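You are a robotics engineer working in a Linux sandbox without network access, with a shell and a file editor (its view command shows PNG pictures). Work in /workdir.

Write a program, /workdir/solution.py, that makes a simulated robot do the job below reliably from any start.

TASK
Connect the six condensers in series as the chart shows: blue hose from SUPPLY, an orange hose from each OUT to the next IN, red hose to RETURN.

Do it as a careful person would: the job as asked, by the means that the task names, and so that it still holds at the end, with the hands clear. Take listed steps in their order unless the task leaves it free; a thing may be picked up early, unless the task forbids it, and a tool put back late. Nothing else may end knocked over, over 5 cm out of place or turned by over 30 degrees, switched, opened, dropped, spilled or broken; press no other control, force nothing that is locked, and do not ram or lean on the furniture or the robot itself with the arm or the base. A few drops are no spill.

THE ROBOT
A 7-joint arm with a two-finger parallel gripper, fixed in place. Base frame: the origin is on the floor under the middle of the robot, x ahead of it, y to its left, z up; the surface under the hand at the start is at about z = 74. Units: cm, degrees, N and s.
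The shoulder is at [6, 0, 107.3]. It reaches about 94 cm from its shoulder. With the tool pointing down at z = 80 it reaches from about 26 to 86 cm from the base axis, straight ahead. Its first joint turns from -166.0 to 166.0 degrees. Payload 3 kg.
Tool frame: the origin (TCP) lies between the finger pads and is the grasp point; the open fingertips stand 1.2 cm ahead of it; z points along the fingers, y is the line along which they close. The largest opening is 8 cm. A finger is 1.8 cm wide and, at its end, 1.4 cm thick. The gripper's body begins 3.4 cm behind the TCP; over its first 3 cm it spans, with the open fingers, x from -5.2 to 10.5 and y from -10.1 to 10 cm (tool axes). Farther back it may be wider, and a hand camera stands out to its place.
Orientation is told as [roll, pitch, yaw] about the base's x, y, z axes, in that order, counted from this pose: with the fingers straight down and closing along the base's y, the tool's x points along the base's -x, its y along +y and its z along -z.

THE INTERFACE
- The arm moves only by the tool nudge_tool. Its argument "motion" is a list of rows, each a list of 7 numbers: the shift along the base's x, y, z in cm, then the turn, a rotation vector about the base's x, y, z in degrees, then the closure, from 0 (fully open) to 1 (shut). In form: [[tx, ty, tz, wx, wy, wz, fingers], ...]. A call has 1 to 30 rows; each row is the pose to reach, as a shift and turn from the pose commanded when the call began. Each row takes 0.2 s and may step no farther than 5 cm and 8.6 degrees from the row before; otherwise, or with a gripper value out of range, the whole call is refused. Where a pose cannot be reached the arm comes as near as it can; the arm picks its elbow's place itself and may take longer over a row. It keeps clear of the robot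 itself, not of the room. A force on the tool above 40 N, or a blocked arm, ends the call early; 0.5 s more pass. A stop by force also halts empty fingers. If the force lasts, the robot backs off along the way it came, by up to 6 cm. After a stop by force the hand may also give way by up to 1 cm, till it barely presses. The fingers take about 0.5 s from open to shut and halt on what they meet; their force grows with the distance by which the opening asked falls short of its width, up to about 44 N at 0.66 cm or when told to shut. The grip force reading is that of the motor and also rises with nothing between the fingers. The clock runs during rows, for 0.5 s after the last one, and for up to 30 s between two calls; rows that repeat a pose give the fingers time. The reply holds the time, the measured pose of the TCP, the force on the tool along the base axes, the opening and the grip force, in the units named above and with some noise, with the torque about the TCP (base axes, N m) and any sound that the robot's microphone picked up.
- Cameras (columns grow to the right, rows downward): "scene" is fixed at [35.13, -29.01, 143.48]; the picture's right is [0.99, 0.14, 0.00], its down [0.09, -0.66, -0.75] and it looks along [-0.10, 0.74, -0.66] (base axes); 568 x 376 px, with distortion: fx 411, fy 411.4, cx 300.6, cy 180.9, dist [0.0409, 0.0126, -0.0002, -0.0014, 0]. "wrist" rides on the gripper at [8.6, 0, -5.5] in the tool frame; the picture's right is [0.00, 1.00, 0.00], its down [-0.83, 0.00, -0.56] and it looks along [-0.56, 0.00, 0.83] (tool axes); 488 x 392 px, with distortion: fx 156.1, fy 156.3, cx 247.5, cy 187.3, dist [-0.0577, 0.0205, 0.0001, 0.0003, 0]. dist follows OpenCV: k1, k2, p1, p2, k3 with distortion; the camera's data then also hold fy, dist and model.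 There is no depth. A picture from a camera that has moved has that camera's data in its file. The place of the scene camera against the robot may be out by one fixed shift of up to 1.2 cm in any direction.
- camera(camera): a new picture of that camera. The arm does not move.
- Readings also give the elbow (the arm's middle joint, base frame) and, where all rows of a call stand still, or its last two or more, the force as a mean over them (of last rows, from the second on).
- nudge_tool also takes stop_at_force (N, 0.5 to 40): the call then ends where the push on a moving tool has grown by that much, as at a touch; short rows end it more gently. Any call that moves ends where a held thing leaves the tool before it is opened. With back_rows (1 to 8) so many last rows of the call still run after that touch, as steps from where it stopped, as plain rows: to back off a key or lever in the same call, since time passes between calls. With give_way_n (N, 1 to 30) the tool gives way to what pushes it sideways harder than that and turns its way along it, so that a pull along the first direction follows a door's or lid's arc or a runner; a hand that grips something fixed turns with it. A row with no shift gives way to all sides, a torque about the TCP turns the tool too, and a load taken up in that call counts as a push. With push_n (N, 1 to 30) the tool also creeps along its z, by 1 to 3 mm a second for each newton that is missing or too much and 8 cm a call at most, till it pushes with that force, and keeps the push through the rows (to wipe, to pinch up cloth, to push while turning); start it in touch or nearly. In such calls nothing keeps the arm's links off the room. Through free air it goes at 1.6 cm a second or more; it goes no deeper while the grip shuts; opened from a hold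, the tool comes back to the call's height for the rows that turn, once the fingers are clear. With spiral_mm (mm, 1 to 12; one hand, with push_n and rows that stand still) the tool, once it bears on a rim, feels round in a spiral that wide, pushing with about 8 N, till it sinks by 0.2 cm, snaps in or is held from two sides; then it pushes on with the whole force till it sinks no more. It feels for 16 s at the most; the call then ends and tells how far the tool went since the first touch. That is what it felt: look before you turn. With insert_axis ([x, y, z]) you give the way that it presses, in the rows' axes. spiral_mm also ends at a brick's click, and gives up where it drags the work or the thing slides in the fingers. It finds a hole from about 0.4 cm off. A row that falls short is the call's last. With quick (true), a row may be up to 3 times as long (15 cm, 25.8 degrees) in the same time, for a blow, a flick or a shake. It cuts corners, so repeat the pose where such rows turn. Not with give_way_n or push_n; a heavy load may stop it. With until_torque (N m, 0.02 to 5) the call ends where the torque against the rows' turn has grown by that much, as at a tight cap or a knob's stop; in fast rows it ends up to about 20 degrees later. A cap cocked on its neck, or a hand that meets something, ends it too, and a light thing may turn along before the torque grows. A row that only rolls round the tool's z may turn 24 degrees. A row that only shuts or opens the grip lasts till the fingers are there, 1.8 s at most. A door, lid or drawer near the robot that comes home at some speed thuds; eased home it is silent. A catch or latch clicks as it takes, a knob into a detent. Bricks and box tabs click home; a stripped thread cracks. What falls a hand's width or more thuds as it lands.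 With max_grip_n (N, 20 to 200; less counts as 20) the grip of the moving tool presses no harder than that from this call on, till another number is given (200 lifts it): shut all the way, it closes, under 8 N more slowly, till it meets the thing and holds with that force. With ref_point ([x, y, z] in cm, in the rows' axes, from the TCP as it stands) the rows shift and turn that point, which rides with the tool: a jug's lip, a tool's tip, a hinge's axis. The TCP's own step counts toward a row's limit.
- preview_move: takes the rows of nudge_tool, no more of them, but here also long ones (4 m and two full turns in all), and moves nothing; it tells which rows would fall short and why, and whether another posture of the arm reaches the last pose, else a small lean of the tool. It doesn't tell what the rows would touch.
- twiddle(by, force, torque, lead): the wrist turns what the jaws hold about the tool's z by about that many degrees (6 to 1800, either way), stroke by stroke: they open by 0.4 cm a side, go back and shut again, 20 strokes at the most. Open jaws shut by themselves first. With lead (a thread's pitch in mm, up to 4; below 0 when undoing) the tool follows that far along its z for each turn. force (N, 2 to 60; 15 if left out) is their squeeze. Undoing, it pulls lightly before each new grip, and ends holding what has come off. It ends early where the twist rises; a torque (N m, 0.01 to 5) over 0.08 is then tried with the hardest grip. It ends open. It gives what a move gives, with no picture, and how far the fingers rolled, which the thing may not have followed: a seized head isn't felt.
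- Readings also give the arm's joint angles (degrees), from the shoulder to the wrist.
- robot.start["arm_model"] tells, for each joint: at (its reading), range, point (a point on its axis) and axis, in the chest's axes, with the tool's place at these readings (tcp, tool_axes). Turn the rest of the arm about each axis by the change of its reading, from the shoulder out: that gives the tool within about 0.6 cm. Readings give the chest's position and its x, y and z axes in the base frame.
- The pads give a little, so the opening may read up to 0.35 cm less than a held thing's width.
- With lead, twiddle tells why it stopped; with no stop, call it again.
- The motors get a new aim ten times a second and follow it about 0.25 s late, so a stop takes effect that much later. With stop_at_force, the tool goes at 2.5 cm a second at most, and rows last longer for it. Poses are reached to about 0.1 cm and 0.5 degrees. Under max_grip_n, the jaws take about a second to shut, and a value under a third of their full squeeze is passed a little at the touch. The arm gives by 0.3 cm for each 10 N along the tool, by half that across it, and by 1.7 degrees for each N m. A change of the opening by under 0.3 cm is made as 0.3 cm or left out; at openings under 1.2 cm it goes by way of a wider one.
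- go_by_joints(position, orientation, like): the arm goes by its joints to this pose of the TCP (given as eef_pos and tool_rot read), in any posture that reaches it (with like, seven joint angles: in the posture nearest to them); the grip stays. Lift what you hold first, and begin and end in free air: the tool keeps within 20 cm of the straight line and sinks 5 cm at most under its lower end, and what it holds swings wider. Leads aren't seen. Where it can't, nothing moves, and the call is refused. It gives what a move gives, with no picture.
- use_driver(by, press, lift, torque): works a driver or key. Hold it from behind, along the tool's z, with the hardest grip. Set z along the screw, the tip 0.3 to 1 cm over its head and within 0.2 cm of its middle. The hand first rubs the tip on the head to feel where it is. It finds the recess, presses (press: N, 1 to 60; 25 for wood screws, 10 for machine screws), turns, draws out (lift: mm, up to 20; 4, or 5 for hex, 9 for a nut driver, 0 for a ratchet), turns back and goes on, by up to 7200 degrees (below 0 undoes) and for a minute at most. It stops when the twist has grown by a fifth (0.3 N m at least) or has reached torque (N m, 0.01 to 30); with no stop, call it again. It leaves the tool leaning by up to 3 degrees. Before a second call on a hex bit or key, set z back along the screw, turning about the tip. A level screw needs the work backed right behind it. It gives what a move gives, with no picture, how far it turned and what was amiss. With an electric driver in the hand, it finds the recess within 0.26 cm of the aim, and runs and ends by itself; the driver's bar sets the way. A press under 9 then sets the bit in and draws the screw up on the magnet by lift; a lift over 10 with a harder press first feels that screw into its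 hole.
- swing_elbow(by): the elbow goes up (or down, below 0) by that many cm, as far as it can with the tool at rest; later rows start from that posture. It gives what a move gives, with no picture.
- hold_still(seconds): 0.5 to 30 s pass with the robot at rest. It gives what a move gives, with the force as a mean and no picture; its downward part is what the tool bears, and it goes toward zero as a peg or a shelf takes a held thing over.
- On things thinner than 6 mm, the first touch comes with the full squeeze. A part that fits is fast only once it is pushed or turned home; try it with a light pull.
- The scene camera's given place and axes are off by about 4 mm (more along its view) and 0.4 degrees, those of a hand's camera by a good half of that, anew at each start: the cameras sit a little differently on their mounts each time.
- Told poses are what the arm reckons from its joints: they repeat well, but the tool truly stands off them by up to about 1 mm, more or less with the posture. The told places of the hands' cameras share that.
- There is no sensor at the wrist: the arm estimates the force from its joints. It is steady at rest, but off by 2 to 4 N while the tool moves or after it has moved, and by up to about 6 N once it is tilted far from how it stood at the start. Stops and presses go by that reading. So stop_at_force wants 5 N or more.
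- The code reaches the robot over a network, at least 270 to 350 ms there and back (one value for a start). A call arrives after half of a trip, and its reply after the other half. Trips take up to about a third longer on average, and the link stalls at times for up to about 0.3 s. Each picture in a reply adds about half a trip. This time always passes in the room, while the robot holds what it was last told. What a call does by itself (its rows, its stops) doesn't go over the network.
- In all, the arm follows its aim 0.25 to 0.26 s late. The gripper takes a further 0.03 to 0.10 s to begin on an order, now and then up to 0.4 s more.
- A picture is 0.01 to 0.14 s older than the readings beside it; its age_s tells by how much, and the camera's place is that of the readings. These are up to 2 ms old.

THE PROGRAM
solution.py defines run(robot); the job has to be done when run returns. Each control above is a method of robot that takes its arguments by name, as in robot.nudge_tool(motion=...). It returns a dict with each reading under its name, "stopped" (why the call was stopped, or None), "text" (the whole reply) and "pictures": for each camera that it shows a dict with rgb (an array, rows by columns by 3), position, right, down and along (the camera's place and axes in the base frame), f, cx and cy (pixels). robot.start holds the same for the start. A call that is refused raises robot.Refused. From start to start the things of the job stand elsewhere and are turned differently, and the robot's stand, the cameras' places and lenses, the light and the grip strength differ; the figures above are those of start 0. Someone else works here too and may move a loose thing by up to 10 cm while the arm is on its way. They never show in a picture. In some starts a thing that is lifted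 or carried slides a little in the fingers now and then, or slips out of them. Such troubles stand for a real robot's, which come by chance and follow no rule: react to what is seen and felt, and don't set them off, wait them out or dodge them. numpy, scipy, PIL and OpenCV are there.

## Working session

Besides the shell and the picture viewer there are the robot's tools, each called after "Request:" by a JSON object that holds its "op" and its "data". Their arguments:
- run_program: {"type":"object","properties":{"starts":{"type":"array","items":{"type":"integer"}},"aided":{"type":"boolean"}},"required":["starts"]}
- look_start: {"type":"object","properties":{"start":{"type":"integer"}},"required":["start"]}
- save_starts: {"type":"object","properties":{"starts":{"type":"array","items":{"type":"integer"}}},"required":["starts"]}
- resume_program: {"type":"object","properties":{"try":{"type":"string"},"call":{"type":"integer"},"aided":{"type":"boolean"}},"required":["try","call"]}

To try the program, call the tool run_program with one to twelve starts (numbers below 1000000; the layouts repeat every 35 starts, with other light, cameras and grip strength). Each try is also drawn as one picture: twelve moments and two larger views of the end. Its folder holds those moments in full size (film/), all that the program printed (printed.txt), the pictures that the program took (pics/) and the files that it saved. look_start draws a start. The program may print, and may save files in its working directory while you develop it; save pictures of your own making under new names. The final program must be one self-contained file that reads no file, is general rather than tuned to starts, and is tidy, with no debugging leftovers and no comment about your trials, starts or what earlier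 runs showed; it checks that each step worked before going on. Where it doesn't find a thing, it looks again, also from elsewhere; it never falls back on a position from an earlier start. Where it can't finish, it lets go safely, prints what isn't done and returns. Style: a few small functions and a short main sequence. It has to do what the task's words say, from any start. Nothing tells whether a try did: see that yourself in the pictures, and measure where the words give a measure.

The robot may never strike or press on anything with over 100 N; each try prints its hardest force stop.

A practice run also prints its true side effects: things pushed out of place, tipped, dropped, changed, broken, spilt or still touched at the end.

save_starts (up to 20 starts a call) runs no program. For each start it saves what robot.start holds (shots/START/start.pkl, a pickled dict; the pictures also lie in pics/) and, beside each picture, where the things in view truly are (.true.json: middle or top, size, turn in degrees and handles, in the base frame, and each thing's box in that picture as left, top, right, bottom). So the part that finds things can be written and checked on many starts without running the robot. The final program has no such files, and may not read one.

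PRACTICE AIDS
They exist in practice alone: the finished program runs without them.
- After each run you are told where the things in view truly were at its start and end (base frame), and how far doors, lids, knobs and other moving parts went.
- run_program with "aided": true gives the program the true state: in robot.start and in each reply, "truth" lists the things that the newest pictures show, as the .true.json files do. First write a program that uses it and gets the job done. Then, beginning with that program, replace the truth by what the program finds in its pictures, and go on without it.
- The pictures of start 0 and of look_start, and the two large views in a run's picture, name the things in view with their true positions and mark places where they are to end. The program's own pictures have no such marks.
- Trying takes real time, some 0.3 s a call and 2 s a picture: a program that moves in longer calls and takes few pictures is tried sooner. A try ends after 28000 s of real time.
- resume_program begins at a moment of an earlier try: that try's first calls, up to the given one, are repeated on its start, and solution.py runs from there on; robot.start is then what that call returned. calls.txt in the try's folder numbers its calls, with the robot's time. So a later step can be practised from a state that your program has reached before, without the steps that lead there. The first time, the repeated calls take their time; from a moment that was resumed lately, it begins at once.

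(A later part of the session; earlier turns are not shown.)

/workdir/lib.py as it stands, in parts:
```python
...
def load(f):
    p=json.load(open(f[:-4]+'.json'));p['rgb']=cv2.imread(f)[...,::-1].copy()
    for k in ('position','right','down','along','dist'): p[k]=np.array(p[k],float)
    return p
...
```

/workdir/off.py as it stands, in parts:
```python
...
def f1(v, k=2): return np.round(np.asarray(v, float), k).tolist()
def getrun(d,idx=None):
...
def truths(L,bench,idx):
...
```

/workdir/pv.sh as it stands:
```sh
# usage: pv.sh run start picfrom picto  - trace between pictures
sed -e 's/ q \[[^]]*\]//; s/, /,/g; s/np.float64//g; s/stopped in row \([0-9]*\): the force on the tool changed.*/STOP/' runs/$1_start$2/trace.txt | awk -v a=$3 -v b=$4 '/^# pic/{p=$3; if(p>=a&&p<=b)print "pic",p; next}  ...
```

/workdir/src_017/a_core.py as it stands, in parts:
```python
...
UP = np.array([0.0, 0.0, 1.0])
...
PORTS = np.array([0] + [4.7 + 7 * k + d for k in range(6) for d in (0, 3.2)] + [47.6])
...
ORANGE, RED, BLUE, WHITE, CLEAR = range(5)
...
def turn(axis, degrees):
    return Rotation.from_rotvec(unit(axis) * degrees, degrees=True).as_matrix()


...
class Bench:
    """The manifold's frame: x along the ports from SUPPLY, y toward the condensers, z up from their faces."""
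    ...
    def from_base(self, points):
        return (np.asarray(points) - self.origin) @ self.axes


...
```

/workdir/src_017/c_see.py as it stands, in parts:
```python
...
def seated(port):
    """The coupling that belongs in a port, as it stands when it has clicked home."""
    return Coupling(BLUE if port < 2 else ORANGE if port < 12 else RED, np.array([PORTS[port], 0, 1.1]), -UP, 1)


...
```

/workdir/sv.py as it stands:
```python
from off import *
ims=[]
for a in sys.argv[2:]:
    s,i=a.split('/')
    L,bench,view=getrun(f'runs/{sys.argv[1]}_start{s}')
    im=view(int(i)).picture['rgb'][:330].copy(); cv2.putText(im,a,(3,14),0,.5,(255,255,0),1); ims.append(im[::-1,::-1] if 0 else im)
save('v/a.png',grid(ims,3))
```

```bash
cd /workdir && cat > hv.py <<'E'
from off import *
import re
run=sys.argv[1]
for d in sorted(glob.glob(f'runs/{run}_start*'),key=lambda d:int(d.split('start')[1])):
    L=pickle.load(open(d+'/log.pkl','rb')); bench=Bench(L[-1]['origin'],L[-1]['yaw'])
    print('==',d)
    def pairs(i):
        out=[];cur=None
        for t in L[i]['truth'] or []:
            if t['name']!='hose coupling':
                cur=[t['name'],bench.from_base(t['centre']) if 'centre' in t else None]; out.append(cur)
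            elif cur: cur.append((bench.from_base(t['centre']),t['tilt']))
        return [o for o in out if len(o)==4]
    for i,l in enumerate(L):
        if 0.9<l['gap']<1.24 and 6.5<l['at'][2]<9.5 and l['at'][1]>-5:
            for o in pairs(i):
                ds=[np.linalg.norm(e[0]-l['at']) for e in o[2:]]
                if min(ds)<2:
                    k=int(np.argmin(ds)); a,b=o[2+k],o[3-k]
                    y=np.degrees(np.arctan2(-l['frame'][1,1],-l['frame'][0,1]))
                    s=''
                    for j in range(i+1,min(i+8,len(L))):
                        if L[j]['gap']>1.24 and L[j]['at'][2]>7:
                            for o2 in pairs(j):
                                for k2 in (0,1):
                                    c=o2[2+k2][0]
                                    if abs(c[1])<.3 and abs(c[2]-1.05)<.3 and -6<c[0]-a[0][0]<1 and o2[0]==o[0] and (not s or c[0]>best): best=c[0]; s='land %s tilt %d mid %s'%(f1(o2[3-k2][0]-c*[1,0,0],1),o2[3-k2][1],f1(o2[1]-c*[1,0,0],0))
                    print(i,o[0][:3],'yaw %d'%y,'hang',f1((b[0]-a[0])@turn(UP,y),1),'tilt %d'%b[1],'mid',f1((o[1]-a[0])@turn(UP,y),0),s)
E
python hv.py 017 | sed 's/, /,/g; s/\.0\b//g'
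```

```text
== runs/017_start0
21 blu yaw -9 hang [3.7,-0.1,-5.1] tilt 6 mid [6,-0,2] 
77 ora yaw -10 hang [3.5,-0.9,-2.6] tilt 13 mid [4,-1,4] 
79 ora yaw -10 hang [3.4,-0.7,-2.4] tilt 15 mid [4,-0,4] 
88 ora yaw -10 hang [3.6,0.1,-2.5] tilt 17 mid [4,1,4] 
90 ora yaw -10 hang [4.3,1.7,-6.1] tilt 55 mid [4,6,-2] 
100 ora yaw -9 hang [0.1,2.8,-0.1] tilt 9 mid [-3,-2,6] land [-0,2.9,0.1] tilt 42 mid [-3,-3,6]
101 ora yaw -9 hang [0,2.7,-0.1] tilt 10 mid [-3,-2,6] land [-0,2.9,0.1] tilt 42 mid [-3,-3,6]
122 ora yaw 8 hang [-3.4,0.6,-5] tilt 1 mid [-6,1,4] land [1.3,-5.9,-3.1] tilt 27 mid [-5,-4,5]
123 ora yaw 6 hang [-3,1.1,-5.1] tilt 1 mid [-6,1,4] land [1.3,-5.9,-3.1] tilt 27 mid [-5,-4,5]
124 ora yaw 4 hang [-3.3,0.4,-5.6] tilt 1 mid [-6,0,3] land [1.3,-5.9,-3.1] tilt 27 mid [-5,-4,5]
125 ora yaw 3 hang [-3.1,0.9,-5.6] tilt 1 mid [-6,0,3] land [1.3,-5.9,-3.1] tilt 27 mid [-5,-4,5]
== runs/017_start1
21 blu yaw -10 hang [1.1,0.4,-5] tilt 22 mid [1,1,4] land [4.2,-0.3,1.9] tilt 4 mid [0,0,7]
37 ora yaw -9 hang [3,0.5,-2.3] tilt 13 mid [3,1,8] land [5,-0.4,1.9] tilt 6 mid [1,0,10]
59 ora yaw -10 hang [3.9,0.8,-2.9] tilt 12 mid [4,1,7] land [5.6,-0.1,1.9] tilt 9 mid [2,0,10]
81 ora yaw -10 hang [3.6,-0,-3.6] tilt 11 mid [4,-0,7] land [5.7,-0.9,1.8] tilt 10 mid [2,-0,10]
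109 ora yaw -9 hang [3.4,1.4,-3.3] tilt 31 mid [2,-0,1] land [0,-5.3,-3] tilt 12 mid [-0,-3,2]
162 ora yaw -10 hang [2.4,0.1,-3.6] tilt 18 mid [3,0,4] land [3.9,0.6,1.7] tilt 24 mid [2,-1,6]
174 ora yaw 0 hang [2.6,-0.7,-3.1] tilt 14 mid [3,-1,4] land [4.9,-2.1,1.9] tilt 7 mid [2,-1,7]
== runs/017_start2
21 blu yaw -10 hang [-4.5,0.9,-4.9] tilt 20 mid [-5,0,5] land [-1.7,2,1.8] tilt 19 mid [-3,0,9]
39 blu yaw -15 hang [-9.2,1.5,-6.4] tilt 30 mid [-6,1,4] land [-4.2,1.5,-3.1] tilt 25 mid [-4,2,6]
45 blu yaw -19 hang [-3.8,3.1,-6.2] tilt 18 mid [-5,2,4] land [-0.1,3.2,-1] tilt 16 mid [-3,3,7]
51 blu yaw 0 hang [-2.4,4.2,-5.8] tilt 16 mid [-4,4,4] land [-0.1,3.2,-1] tilt 16 mid [-3,3,7]
57 blu yaw 9 hang [-2.7,4,-6] tilt 18 mid [-4,4,4] land [0.4,3.1,-1] tilt 15 mid [-3,3,7]
63 blu yaw -15 hang [-3.7,4.1,-5.9] tilt 14 mid [-5,3,4] land [0.4,3.1,-1] tilt 15 mid [-3,3,7]
69 blu yaw -19 hang [-3.5,3.6,-7.1] tilt 21 mid [-5,3,3] land [0.2,3.7,-1] tilt 15 mid [-1,3,8]
75 blu yaw 0 hang [-0.9,4.5,-5.6] tilt 17 mid [-2,5,4] land [0.2,3.7,-1] tilt 15 mid [-1,3,8]
81 blu yaw 9 hang [-0.9,3.6,-4.8] tilt 16 mid [-2,4,5] land [0.1,3.9,-1] tilt 12 mid [-2,3,8]
87 blu yaw -15 hang [-1.8,4.6,-5.8] tilt 16 mid [-3,4,4] land [0.3,4.1,-1] tilt 16 mid [-2,4,8]
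93 blu yaw -20 hang [0.3,4.9,-5.5] tilt 13 mid [-2,5,4] land [3.1,3.4,-1] tilt 12 mid [1,3,8]
99 blu yaw 0 hang [1,4.4,-5.7] tilt 16 mid [-0,5,4] land [3.1,3.4,-1] tilt 12 mid [1,3,8]
105 blu yaw 9 hang [1,3.5,-4.7] tilt 15 mid [-0,5,5] land [4.2,2.6,0.9] tilt 1 mid [0,4,8]
111 blu yaw -14 hang [-0.3,4.8,-5.7] tilt 18 mid [-1,5,4] land [4.2,2.6,0.9] tilt 1 mid [0,4,8]
133 ora yaw -10 hang [0.9,1.3,-2.1] tilt 19 mid [2,-2,6] land [14.6,-5.8,18.2] tilt 45 mid [4,-4,15]
139 ora yaw -20 hang [-2.6,-5.1,-9.1] tilt 29 mid [-5,-4,0] 
145 ora yaw 0 hang [-5.4,-4.3,-6.7] tilt 29 mid [-6,-3,3] 
== runs/017_start3
15 blu yaw -10 hang [2.3,0.7,-5.2] tilt 9 mid [3,0,4] land [4,-0.1,1.9] tilt 8 mid [2,-0,9]
31 ora yaw -10 hang [4.1,0.4,-3] tilt 12 mid [4,1,7] land [5.8,-0.7,1.8] tilt 11 mid [2,0,10]
47 ora yaw -9 hang [3.8,0.7,-2.8] tilt 11 mid [4,1,7] land [5.6,-0.6,1.8] tilt 10 mid [2,-0,10]
75 ora yaw -9 hang [3.9,2.3,-3.4] tilt 12 mid [4,3,7] land [5.8,0.7,1.8] tilt 10 mid [2,1,10]
103 ora yaw -10 hang [3.7,0.8,-2.7] tilt 11 mid [4,1,7] land [5.6,-0.5,1.8] tilt 10 mid [2,-0,10]
== runs/017_start4
21 blu yaw -10 hang [3.9,-0.4,-3.1] tilt 12 mid [4,-0,7] land [5.7,-1,1.8] tilt 10 mid [2,-0,10]
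37 ora yaw -10 hang [3.5,0.2,-5.3] tilt 23 mid [4,2,5] land [5.9,-1.9,1.4] tilt 42 mid [3,1,9]
75 ora yaw -10 hang [3.3,2.6,-3.4] tilt 12 mid [4,1,5] land [5.7,1.8,1.7] tilt 28 mid [3,1,8]
94 ora yaw -14 hang [4.1,0.7,-2.7] tilt 14 mid [3,0,5] land [6.3,-0.6,1.6] tilt 31 mid [3,-1,8]
113 ora yaw -19 hang [4.3,-0.5,-2.4] tilt 18 mid [3,-0,6] 
135 ora yaw -9 hang [5.8,-0.4,-5.1] tilt 5 mid [7,-1,5] land [7.2,-1.5,1.7] tilt 23 mid [4,-1,10]
157 ora yaw -9 hang [4.4,0.6,-2] tilt 3 mid [4,0,4] land [5.2,-0.6,1.8] tilt 12 mid [4,-0,7]
== runs/017_start5
21 blu yaw -9 hang [4.2,0.1,-3] tilt 11 mid [4,0,7] land [5.7,-0.9,1.8] tilt 11 mid [2,-0,10]
37 ora yaw -10 hang [4,0.5,-3] tilt 13 mid [4,0,7] land [5.9,-0.6,1.8] tilt 10 mid [2,0,10]
75 ora yaw -9 hang [2.7,0.2,0.4] tilt 38 mid [-2,-0,8] land [2.1,-0.7,1.4] tilt 43 mid [-2,-0,9]
97 ora yaw -9 hang [2.9,-0.8,-0.9] tilt 10 mid [2,-2,7] land [5.6,-1.5,1.8] tilt 16 mid [1,-3,8]
119 ora yaw -9 hang [1.7,-0.2,-5] tilt 6 mid [3,-0,2] land [1.9,0.9,1.5] tilt 41 mid [3,-1,5]
125 ora yaw -15 hang [1.3,-0.8,-5] tilt 7 mid [2,-2,2] land [3.5,1.4,1] tilt 45 mid [3,-2,4]
127 ora yaw -15 hang [1.3,-0.8,-4.9] tilt 7 mid [2,-2,2] land [3.5,1.4,1] tilt 45 mid [3,-2,4]
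== runs/017_start8
15 blu yaw -9 hang [4,0.7,-3] tilt 11 mid [4,1,7] land [5.8,-0.2,1.8] tilt 11 mid [2,0,10]
31 ora yaw -9 hang [-0.1,1.2,-2.2] tilt 19 mid [-1,1,8] land [2.7,0.9,1.8] tilt 17 mid [-1,1,10]
33 ora yaw -10 hang [-0,1.6,-2.4] tilt 19 mid [-1,2,7] land [2.7,0.9,1.8] tilt 17 mid [-1,1,10]
55 ora yaw -10 hang [4,-2.1,-3.5] tilt 15 mid [4,-2,6] land [5.2,-2.7,1.8] tilt 14 mid [2,-3,10]
94 ora yaw -9 hang [1.9,0.1,-5] tilt 14 mid [2,1,4] land [4,-0.6,1.9] tilt 3 mid [2,0,8]
123 ora yaw -10 hang [3.3,2.1,-1.4] tilt 9 mid [2,0,3] land [-3.8,-0.1,0.9] tilt 1 mid [-2,0,8]
125 ora yaw -9 hang [3.1,0.7,-1.6] tilt 21 mid [2,0,3] land [-3.8,-0.1,0.9] tilt 1 mid [-2,0,8]
135 ora yaw -10 hang [3.2,2,-1.3] tilt 8 mid [2,0,3] land [-3.8,-0.1,0.9] tilt 1 mid [-2,0,8]
137 ora yaw -9 hang [2.9,1.7,-2] tilt 17 mid [2,1,3] land [-3.8,-0.1,0.9] tilt 1 mid [-2,0,8]
== runs/017_start9
15 blu yaw -10 hang [3.9,0.4,-2.9] tilt 11 mid [4,1,7] land [5.7,-0.5,1.7] tilt 11 mid [2,0,10]
43 ora yaw -9 hang [3.4,-1.3,-4.1] tilt 25 mid [3,-2,5] land [7.5,-4.8,-3.3] tilt 34 mid [6,-4,6]
78 ora yaw -9 hang [2.9,0.3,-3.1] tilt 12 mid [3,0,7] land [4.6,-0.4,1.8] tilt 4 mid [1,0,10]
122 ora yaw -10 hang [3.8,0.5,-2.7] tilt 12 mid [4,1,7] land [6.1,-0.2,1.8] tilt 9 mid [2,1,10]
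== runs/017_start12
39 blu yaw -9 hang [0.8,-0.2,-5] tilt 6 mid [2,-0,4] land [1.6,3.3,-1.1] tilt 22 mid [2,1,6]
45 blu yaw -15 hang [0.6,0.9,-4.9] tilt 8 mid [2,0,4] land [2.4,3.4,-1] tilt 22 mid [2,1,6]
51 blu yaw -20 hang [2,2.1,-4.5] tilt 6 mid [2,1,4] land [3.4,3.5,-1.1] tilt 28 mid [2,0,6]
57 blu yaw 0 hang [3.1,1.9,-3.6] tilt 10 mid [2,0,5] land [3.4,3.5,-1.1] tilt 28 mid [2,0,6]
63 blu yaw 10 hang [2.8,2.1,-4.5] tilt 3 mid [2,2,4] land [5.6,4.5,-0.9] tilt 23 mid [3,2,7]
== runs/017_start13
21 blu yaw -9 hang [2.7,-0.1,-5.1] tilt 3 mid [4,0,3] land [5,-0.6,1.9] tilt 8 mid [4,-0,7]
37 ora yaw -10 hang [-1.4,0.5,-2.8] tilt 27 mid [-2,1,7] land [4.8,-1.9,1.9] tilt 8 mid [-2,-0,9]
53 ora yaw -10 hang [3.9,0.4,-2.7] tilt 12 mid [4,1,7] land [5.6,-0.4,1.9] tilt 9 mid [2,0,10]
81 ora yaw -10 hang [3.7,0.4,-2.7] tilt 12 mid [4,1,7] land [6.1,-0.5,1.9] tilt 9 mid [2,0,10]
103 ora yaw -10 hang [3.7,3.1,-0.8] tilt 18 mid [3,1,3] land [2.7,3.1,-0.8] tilt 16 mid [2,1,3]
109 ora yaw -15 hang [3.3,1.5,-2.3] tilt 31 mid [2,0,2] land [3.8,1.8,1.1] tilt 38 mid [1,-1,3]
== runs/017_start19
27 blu yaw -9 hang [-3.7,1.3,-2.8] tilt 12 mid [-4,1,7] land [-1.2,1.6,1.8] tilt 23 mid [-2,1,10]
43 blu yaw -14 hang [-3.6,1.9,-2.8] tilt 12 mid [-3,2,7] land [-0.3,1.9,1.8] tilt 25 mid [-2,1,10]
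59 blu yaw -19 hang [-3.1,2.5,-2.8] tilt 12 mid [-3,3,7] land [0.3,2.3,1.8] tilt 26 mid [-1,2,10]
81 ora yaw -10 hang [2.3,-2.3,-3.2] tilt 17 mid [2,-3,7] land [4.2,-2.5,1.9] tilt 14 mid [1,-2,10]
115 ora yaw -10 hang [5.9,-1,-5.1] tilt 7 mid [7,0,4] land [7.4,-2,1.7] tilt 32 mid [6,-0,9]
131 ora yaw -9 hang [4.2,-0.9,-3] tilt 11 mid [4,-1,7] land [-3.8,-0.1,1] tilt 0 mid [2,0,8]
== runs/017_start21
21 blu yaw -10 hang [2.4,-2.4,-2.9] tilt 22 mid [2,-2,7] land [4,-3.5,1] tilt 12 mid [0,-3,9]
36 blu yaw -15 hang [-5.1,4.9,-6.4] tilt 21 mid [-2,3,4] land [0.4,-4.6,-3.1] tilt 28 mid [-1,-3,7]
42 blu yaw -19 hang [-2.3,2.4,-4.4] tilt 20 mid [-1,1,5] land [0.4,-4.6,-3.1] tilt 28 mid [-1,-3,7]
60 ora yaw -9 hang [3.7,0.5,-2.6] tilt 11 mid [4,0,7] land [5.2,-0.9,1.9] tilt 9 mid [2,-0,10]
82 ora yaw -10 hang [3.8,0.6,-2.8] tilt 12 mid [4,1,7] land [5.6,-0.3,1.8] tilt 10 mid [2,1,10]
104 ora yaw -10 hang [3.8,-0.3,-2.9] tilt 13 mid [4,-0,7] land [5.4,-1,1.9] tilt 9 mid [2,-0,10]
```

```bash
cd /workdir && for a in "13 114 114" "13 119 119" "9 48 48" "1 114 114" "1 119 119" "12 68 68"; do echo "== $a"; W=150 sh pv.sh 017 $a | head -12; done
```

```text
== 13 114 114
pic 114
# REPLUG 8 0 -20
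# grasp 0.43 [29.31,-0.18,1.75] [-0.18,0.67,-0.72] [-0.26,0.97,0.0] 2.4 False
t 975.2 [31.09,-7.03,1.73] e 0.10 0.2 F [3,1,0] g 2.39  
t 976.9 [30.14,-3.03,1.75] e 0.07 0.2 F [1,1,-1] g 2.39  
t 978.4 [29.75,-1.93,1.76] e 0.03 0.4 F [3,1,-1] g 2.39  
t 980.1 [29.47,-0.75,1.73] e 0.03 0.1 F [3,0,-1] g 2.39  
t 981.5 [29.29,-0.19,1.81] e 0.06 0.1 F [3,-1,0] g 2.41  
t 983.5 [29.18,-0.2,1.85] e 0.12 0.5 F [0,0,1] g 1.61  
t 985.1 [29.3,-0.19,1.81] e 0.13 0.4 F [2,1,0] g 2.31  
t 987.1 [30.81,-5.98,1.81] e 0.05 0.1 F [2,3,-1] g 2.3  
t 991.0 [19.93,-7.48,7.46] e 0.14 0.4 F [2,0,0] g 1.29  
== 13 119 119
pic 119
# REPLUG 8 1 0
# grasp 0.43 [29.31,-0.18,1.75] [-0.18,0.67,-0.72] [-0.26,0.97,0.0] 2.4 False
t 1012.6 [31.08,-6.93,1.71] e 0.06 0.5 F [1,1,-1] g 2.39  
t 1014.4 [30.17,-3.14,1.77] e 0.11 0.3 F [2,1,-1] g 2.39  
t 1015.9 [29.77,-1.91,1.72] e 0.04 0.2 F [2,0,0] g 2.39  
t 1017.3 [29.48,-0.73,1.74] e 0.04 0.1 F [3,0,0] g 2.39  
t 1018.6 [29.28,-0.18,1.8] e 0.06 0.1 F [3,-1,0] g 2.39  
t 1020.1 [29.12,-0.17,1.84] e 0.16 0.2 F [1,0,1] g 1.53  
t 1023.2 [29.22,-0.18,1.86] e 0.10 0.3 F [4,0,-1] g 2.23  
t 1025.1 [30.87,-5.92,1.82] e 0.12 0.3 F [2,0,0] g 2.51  
t 1028.3 [19.77,-7.57,7.46] e 0.09 0.1 F [3,0,-2] g 1.32  
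== 9 48 48
pic 48
# REPLUG 2 0 -15
# grasp 0.43 [8.31,-0.18,1.75] [-0.18,0.67,-0.72] [-0.26,0.97,0.0] 2.4 False
t 400.6 [10.12,-6.98,1.74] e 0.04 0.4 F [1,-1,0] g 2.34  
t 402.3 [9.11,-3.07,1.73] e 0.03 0.5 F [0,-2,-3] g 2.34  
t 404.0 [8.69,-1.93,1.91] e 0.19 0.4 F [0,-1,1] g 2.34  
t 405.4 [8.56,-0.71,1.7] e 0.12 0.0 F [2,1,1] g 2.34  
t 406.7 [8.4,-0.18,1.72] e 0.09 0.1 F [3,1,0] g 2.38  
t 412.6 [8.05,-0.3,1.77] e 0.37 0.4 F [-2,2,1] g 1.49  
t 414.7 [8.06,-0.32,1.78] e 0.02 0.2 F [3,2,1] g 2.48  
t 416.5 [9.9,-5.95,1.67] e 0.36 0.7 F [0,2,-1] g 2.38  
t 419.7 [-1.24,-7.52,7.44] e 0.07 0.5 F [1,1,0] g 1.25  
== 1 114 114
pic 114
# REPLUG 8 0 -15
# grasp 0.43 [29.31,-0.18,1.75] [-0.18,0.67,-0.72] [-0.26,0.97,0.0] 2.4 False
t 929.5 [31.06,-6.93,1.69] e 0.09 0.2 F [-1,-2,-1] g 2.39  
t 931.1 [30.04,-3.23,1.9] e 0.21 0.4 F [0,-7,2] g 2.41  
t 932.5 [29.81,-2.02,1.89] e 0.17 0.7 F [0,-9,7] g 2.4  
t 934.2 [29.47,-1.5,1.95] e 0.76 0.8 F [0,-9,3] g 2.4  STOP
t 935.6 [29.49,-1.51,1.95] e 0.02 0.0 F [-1,-8,2] g 2.41  
t 937.4 [31.09,-7.08,1.9] e 0.24 0.5 F [0,-1,-1] g 2.39  
t 940.4 [19.78,-7.48,7.47] e 0.04 0.3 F [-1,-3,-1] g 1.29  
t 941.6 [19.81,-7.54,7.48] e 0.05 0.4 F [-1,-2,-1] g 1.29  
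== 1 119 119
pic 119
# REPLUG 8 0 -20
# grasp 0.43 [29.31,-0.18,1.75] [-0.18,0.67,-0.72] [-0.26,0.97,0.0] 2.4 False
t 961.1 [31.1,-6.89,1.72] e 0.07 0.4 F [1,-2,0] g 2.39  
t 962.7 [30.08,-3.25,1.89] e 0.22 0.4 F [1,-8,1] g 2.39  
t 964.1 [29.7,-1.94,1.94] e 0.20 0.3 F [1,-12,7] g 2.4  
t 965.8 [29.48,-1.5,1.97] e 0.77 0.8 F [-1,-8,1] g 2.41  STOP
t 967.2 [29.46,-1.5,1.97] e 0.01 0.1 F [0,-8,1] g 2.41  
t 969.0 [31.07,-7.1,1.91] e 0.22 0.3 F [0,-1,-1] g 2.39  
t 972.0 [19.76,-7.5,7.39] e 0.12 0.2 F [-1,-3,0] g 1.29  
t 973.2 [19.86,-7.48,7.58] e 0.10 0.3 F [0,-3,-1] g 1.29  
== 12 68 68
pic 68
# REPLUG 0 0 -15
# grasp 0.0 [0.0,-0.28,1.75] [0.0,0.69,-0.72] [0.0,1.0,0.0] 2.6 False
t 618.9 [0.01,-7.38,1.77] e 0.10 0.2 F [0,3,2] g 2.59  
t 620.6 [-0.02,-3.23,1.93] e 0.19 0.3 F [1,1,3] g 2.6  
t 622.1 [-0.0,-2.19,1.89] e 0.17 0.4 F [0,-2,7] g 2.6  
t 623.5 [0.03,-1.09,1.9] e 0.26 0.1 F [0,-9,11] g 2.59  
t 625.1 [0.15,-0.97,2.02] e 0.75 0.2 F [1,-4,5] g 2.58  STOP
t 626.5 [0.34,-0.91,2.06] e 0.20 0.4 F [3,-2,4] g 1.51  
t 628.6 [0.39,-0.91,2.1] e 0.06 0.3 F [0,1,2] g 2.62  
t 630.5 [0.16,-6.81,1.83] e 0.37 0.8 F [1,1,1] g 2.62  
t 632.0 [-8.67,-7.45,7.55] e 0.07 0.6 F [1,2,0] g 1.32  
```

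```bash
cd /workdir && grep -h "^# choices\|^# drag" runs/017_start9/trace.txt | tail -12 | sed 's/, /,/g' | cut -c1-170;  grep -h "^# choices\|^# drag" runs/017_start21/trace.txt | tail -12 | sed 's/, /,/g'| cut -c1-170; python sv.py 017 9/131 9/137 9/149 9/161 9/167 8/120 21/113 21/114 21/126 21/138 21/150 8/123
```

```text
# choices [(6.02,False,[3.0,-8.0,-4.0]),(4.76,False,[6.0,-10.0,-4.0])] leaning 0
# drag 2.28 [5.44,-6.37,-2.25] 0.0 [-1.45,-13.66,-1.78]
# choices [(7.67,False,[3.0,-8.0,-4.0]),(5.79,False,[6.0,-11.0,-4.0])] leaning 0
# drag 2.32 [6.35,-6.83,-1.82] 0.0 [1.17,-14.81,-1.53]
# choices [(8.2,False,[3.0,-8.0,-4.0]),(6.83,False,[6.0,-11.0,-4.0])] leaning 0
# drag 2.35 [6.47,-6.45,-1.98] 0.0 [1.04,-14.43,-1.39]
# choices [(3.27,False,[3.0,-8.0,-4.0])] leaning 0
# drag 1.69 [7.8,-6.79,-4.13] 0.0 [6.64,-12.61,-3.53]
# choices [(7.91,False,[7.0,-11.0,-4.0]),(8.36,False,[3.0,-8.0,-4.0])] leaning 0
# drag 2.39 [5.81,-6.96,-2.25] 0.0 [10.7,-13.52,-1.73]
# choices [(3.45,False,[3.0,-8.0,-4.0])] leaning 0
# drag 0.87 [7.29,-10.84,-4.13] 0.73 [8.4,-16.0,-3.53]
# choices [(3.14,False,[39.0,-11.0,-4.0]),(3.2,False,[50.0,-13.0,-4.0])] leaning 0
# drag 0.42 [43.25,-12.1,-4.06] 0.66 [46.25,-16.87,-3.46]
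# choices [(0.08,False,[39.0,-17.0,-4.0]),(3.2,False,[50.0,-12.0,-4.0])] leaning 1
# drag 0.42 [46.05,-16.91,-4.03] 0.7 [48.9,-17.83,-3.43]
# choices [(4.08,False,[39.0,-17.0,-4.0]),(3.43,False,[50.0,-13.0,-4.0])] leaning 0
# drag 0.42 [54.15,-12.34,-4.02] 0.68 [55.38,-21.86,-3.42]
# choices [(3.3,False,[46.0,-18.0,-4.0]),(5.14,False,[39.0,-17.0,-4.0])] leaning 0
# drag 0.42 [55.32,-21.74,-4.03] 0.78 [57.95,-21.58,-3.43]
# choices [(3.31,False,[46.0,-20.0,-4.0]),(5.06,False,[39.0,-17.0,-4.0])] leaning 0
# drag 0.42 [57.21,-21.66,-4.1] 0.69 [59.04,-20.81,-3.5]
# choices [(4.31,False,[46.0,-20.0,-4.0]),(5.13,False,[39.0,-17.0,-4.0])] leaning 0
# drag 0.42 [58.25,-21.03,-4.04] 0.66 [29.69,-20.23,-3.44]Traceback (most recent call last):
  File "/workdir/sv.py", line 6, in <module>
    im=view(int(i)).picture['rgb'][:330].copy(); cv2.putText(im,a,(3,14),0,.5,(255,255,0),1); ims.append(im[::-1,::-1] if 0 else im)
       ~~~~^^^^^^^^
  File "/workdir/off.py", line 14, in view
    b0=Bench(L[i]['origin'],L[i]['yaw'])
             ~^^^
IndexError: list index out of range
```

View /workdir/v/a.png

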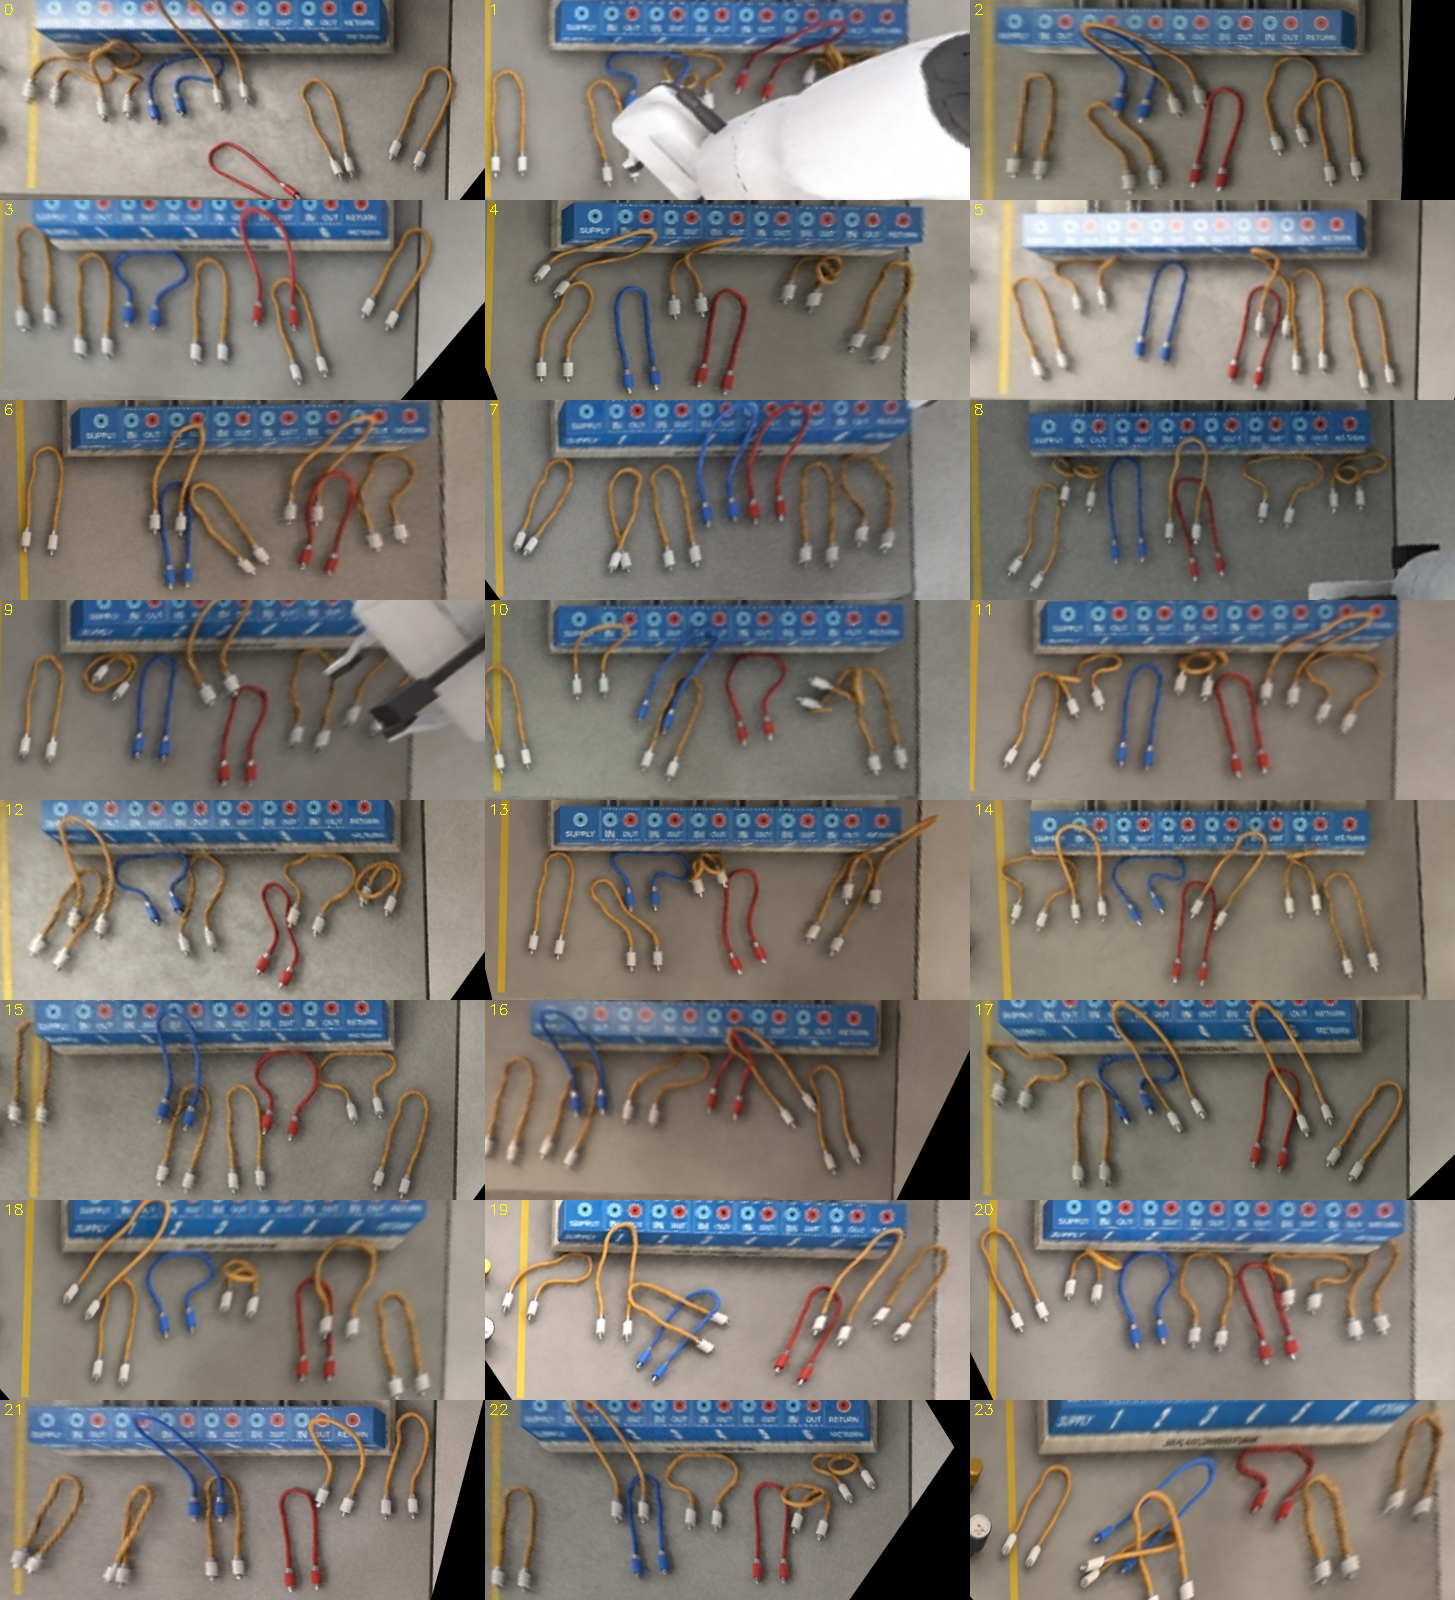

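```bash
cd /workdir && python sv.py 017 9/131 9/132 9/164 21/113 21/114 21/115 21/138 21/144 21/145 8/120 8/123 8/125
```

```text
(no output)
```

View /workdir/v/a.png

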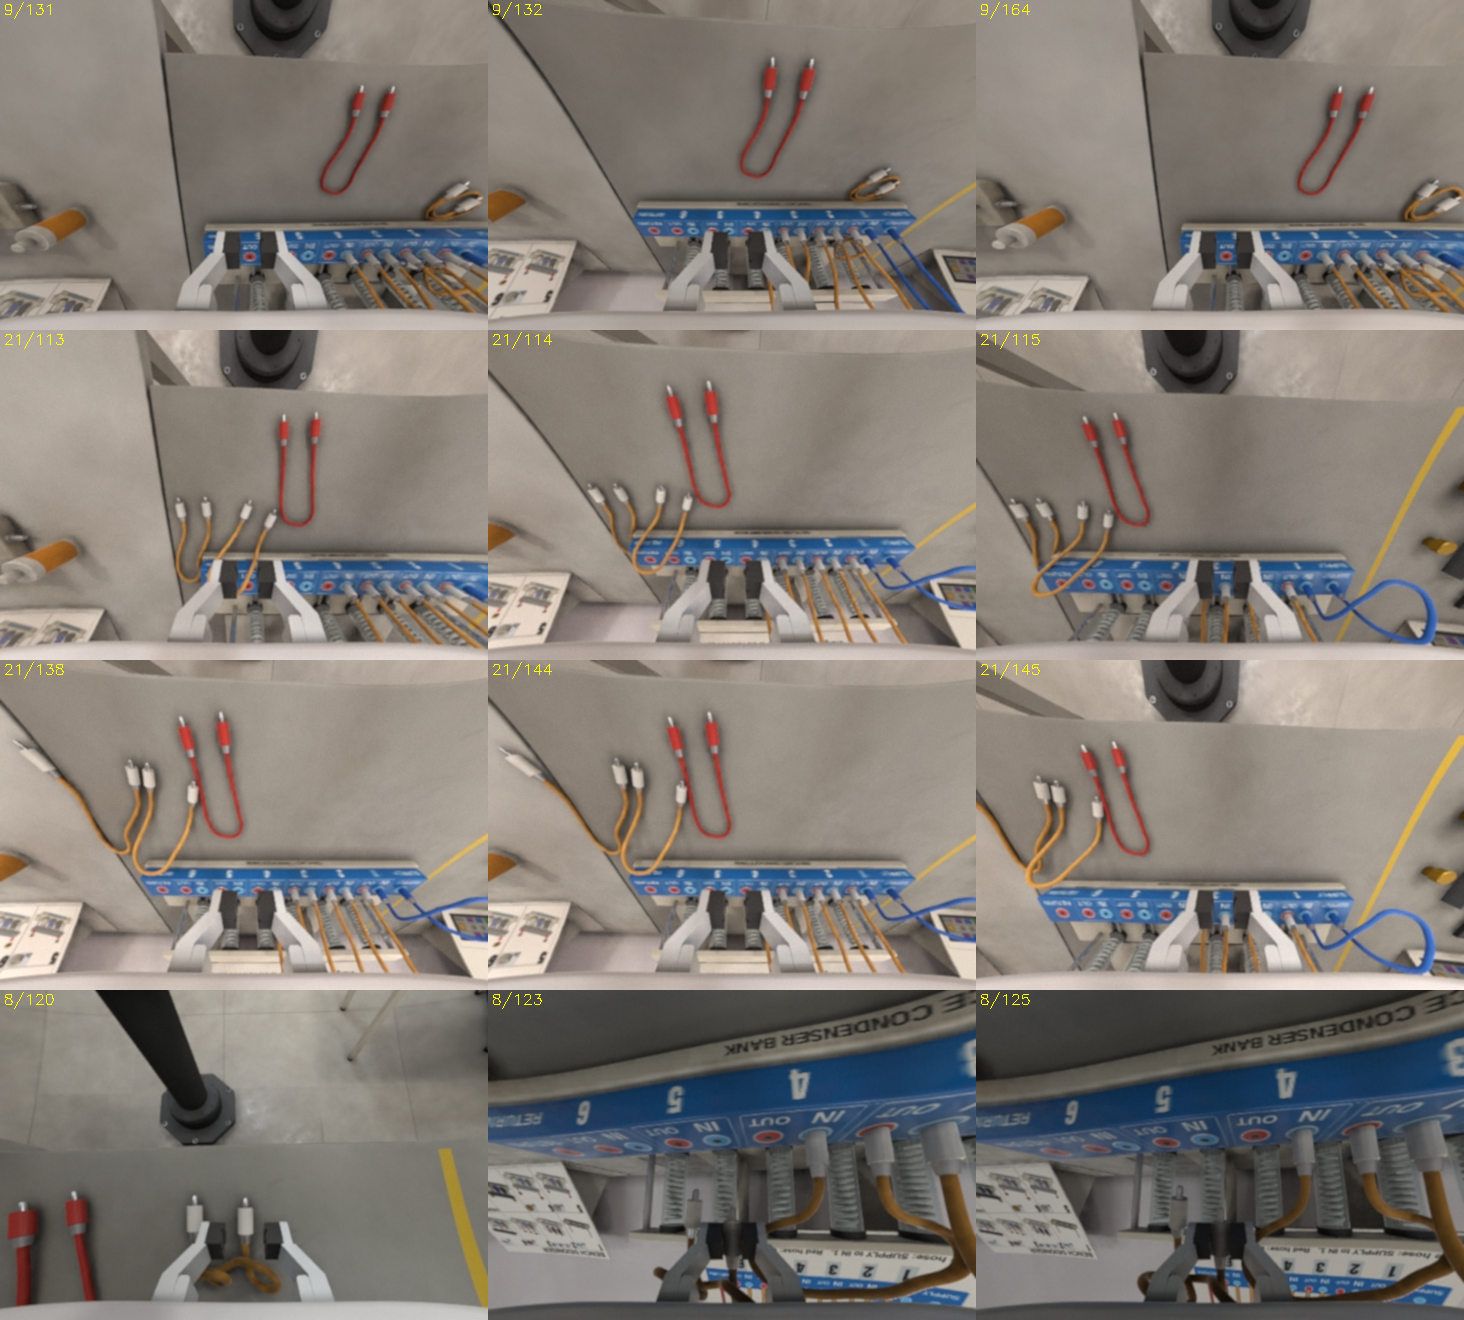

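```bash
cd /workdir && W=140 sh pv.sh 017 8 120 126 | grep -v "^t.*e 0.[01]" | head -50
```

```text
pic 120
# close [7.46,-21.95,-4.11] [-0.01,-1.0,0.01] -> [7.47,-21.94,-4.13] [-0.0,-1.0,0.02] [7.47,-21.94,-3.94] 0.85
t 1064.8 [7.45,-21.23,-3.4] e 0.36 0.1 F [1,0,3] g 2.56  STOP
# touch 0.14
# held [-0.06,-0.0,1.16] [0.74,0.0,0.67]
pic 121
# in hand [-0.06,-0.0,1.16] [0.74,0.0,0.67] -> [-0.69,0.06,0.63] 46.35 1.03
t 1076.1 [7.48,-20.32,-3.37] e 0.41 0.1 F [1,0,2] g 2.56  STOP
# touch 0.1
# held [-0.09,0.0,1.04] [0.74,0.0,0.67]
pic 122
# in hand [-0.09,0.0,1.04] [0.74,0.0,0.67] -> [-0.59,0.05,0.59] 46.64 1.03
pic 123
# in hand [-0.59,0.05,0.59] [0.73,-0.0,0.69] -> [-0.51,0.07,0.76] 46.78 1.1
# ports [8,10,12] [0.02,-0.02,0.03] 0.19
t 1098.4 [28.82,-0.96,1.86] e 0.29 0.2 F [0,0,7] g 1.15  
# poke [0.0,0.0,0.0] [-0.01,-0.0,-0.32]
t 1100.9 [28.82,-0.97,1.59] e 0.43 0.3 F [1,-1,16] g 1.15  
# push 1.3 0.59
t 1103.3 [28.8,-0.97,1.37] e 0.33 0.2 F [0,-1,22] g 1.15  
# push 1.85 0.81
# push 1.95 0.83
# push 2.05 0.76
# push 2.15 0.84
# push 2.35 0.79
t 1112.6 [28.81,-0.97,1.4] e 1.40 0.9 F [0,1,6] g 1.15  
pic 124
pic 125
# in hand [-0.51,0.07,0.76] [0.73,0.0,0.68] -> [-0.59,0.07,0.78] 46.94 2.04
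# ports [8,10,12] [0.01,-0.03,0.02] 0.15
pic 126
```

```bash
cd /workdir && cat > ds5.py <<'E'
from off import *
import re
from multiprocessing import Pool
def sets(d):
    L=pickle.load(open(d+'/log.pkl','rb')); out=[]
    for i in range(len(L)-4):
        z=[l['at'][2] for l in L[i:i+5]]
        if all(abs(a-7.5)<.3 for a in z[:4]) and abs(z[4]-13)<.3 and L[i]['gap']>1.2 and (i==0 or abs(L[i-1]['at'][2]-7.5)>.3 or L[i-1]['gap']<1.2):
            out.append((d,i,L[i]['at'][0]+11))
    return out
def work(a):
    d,i,mid=a
    L,bench,view=getrun(d); views=[view(k) for k in range(i,i+5)]
    k=int(np.argmin(abs(PORTS.reshape(7,2).mean(1)-mid)))*2
    colour=seated(k).colour
    if colour!=ORANGE: return None
    T=truths(L,bench,range(i,i+5))
    global directions
    return d,i,k,T
if __name__=='__main__':
    S=[s for d in sorted(glob.glob('runs/017_start*')+glob.glob('runs/016_start*')) for s in sets(d)]
    R=[r for r in map(work,S) if r]
    keep_=[];last=None
    for d,i,k,T in R:
        near=[t for t in T if t[0]=='orange' and -9<t[1][0]-PORTS[k]<14 and t[1][1]>-9 and t[2][2]>.5 and not (abs(t[1][1])<.3 and abs(t[1][2]-1.05)<.3)]
        key=(d,k,[f1(t[1],0) for t in near])
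        if key!=last: keep_.append((d,i,k,T))
        last=key
    pickle.dump(keep_,open('psets.pkl','wb')); print(len(R),len(keep_))
E
time python ds5.py
```

```text
65 59
real	0m19.808s
user	0m18.636s
sys	0m0.934s
```

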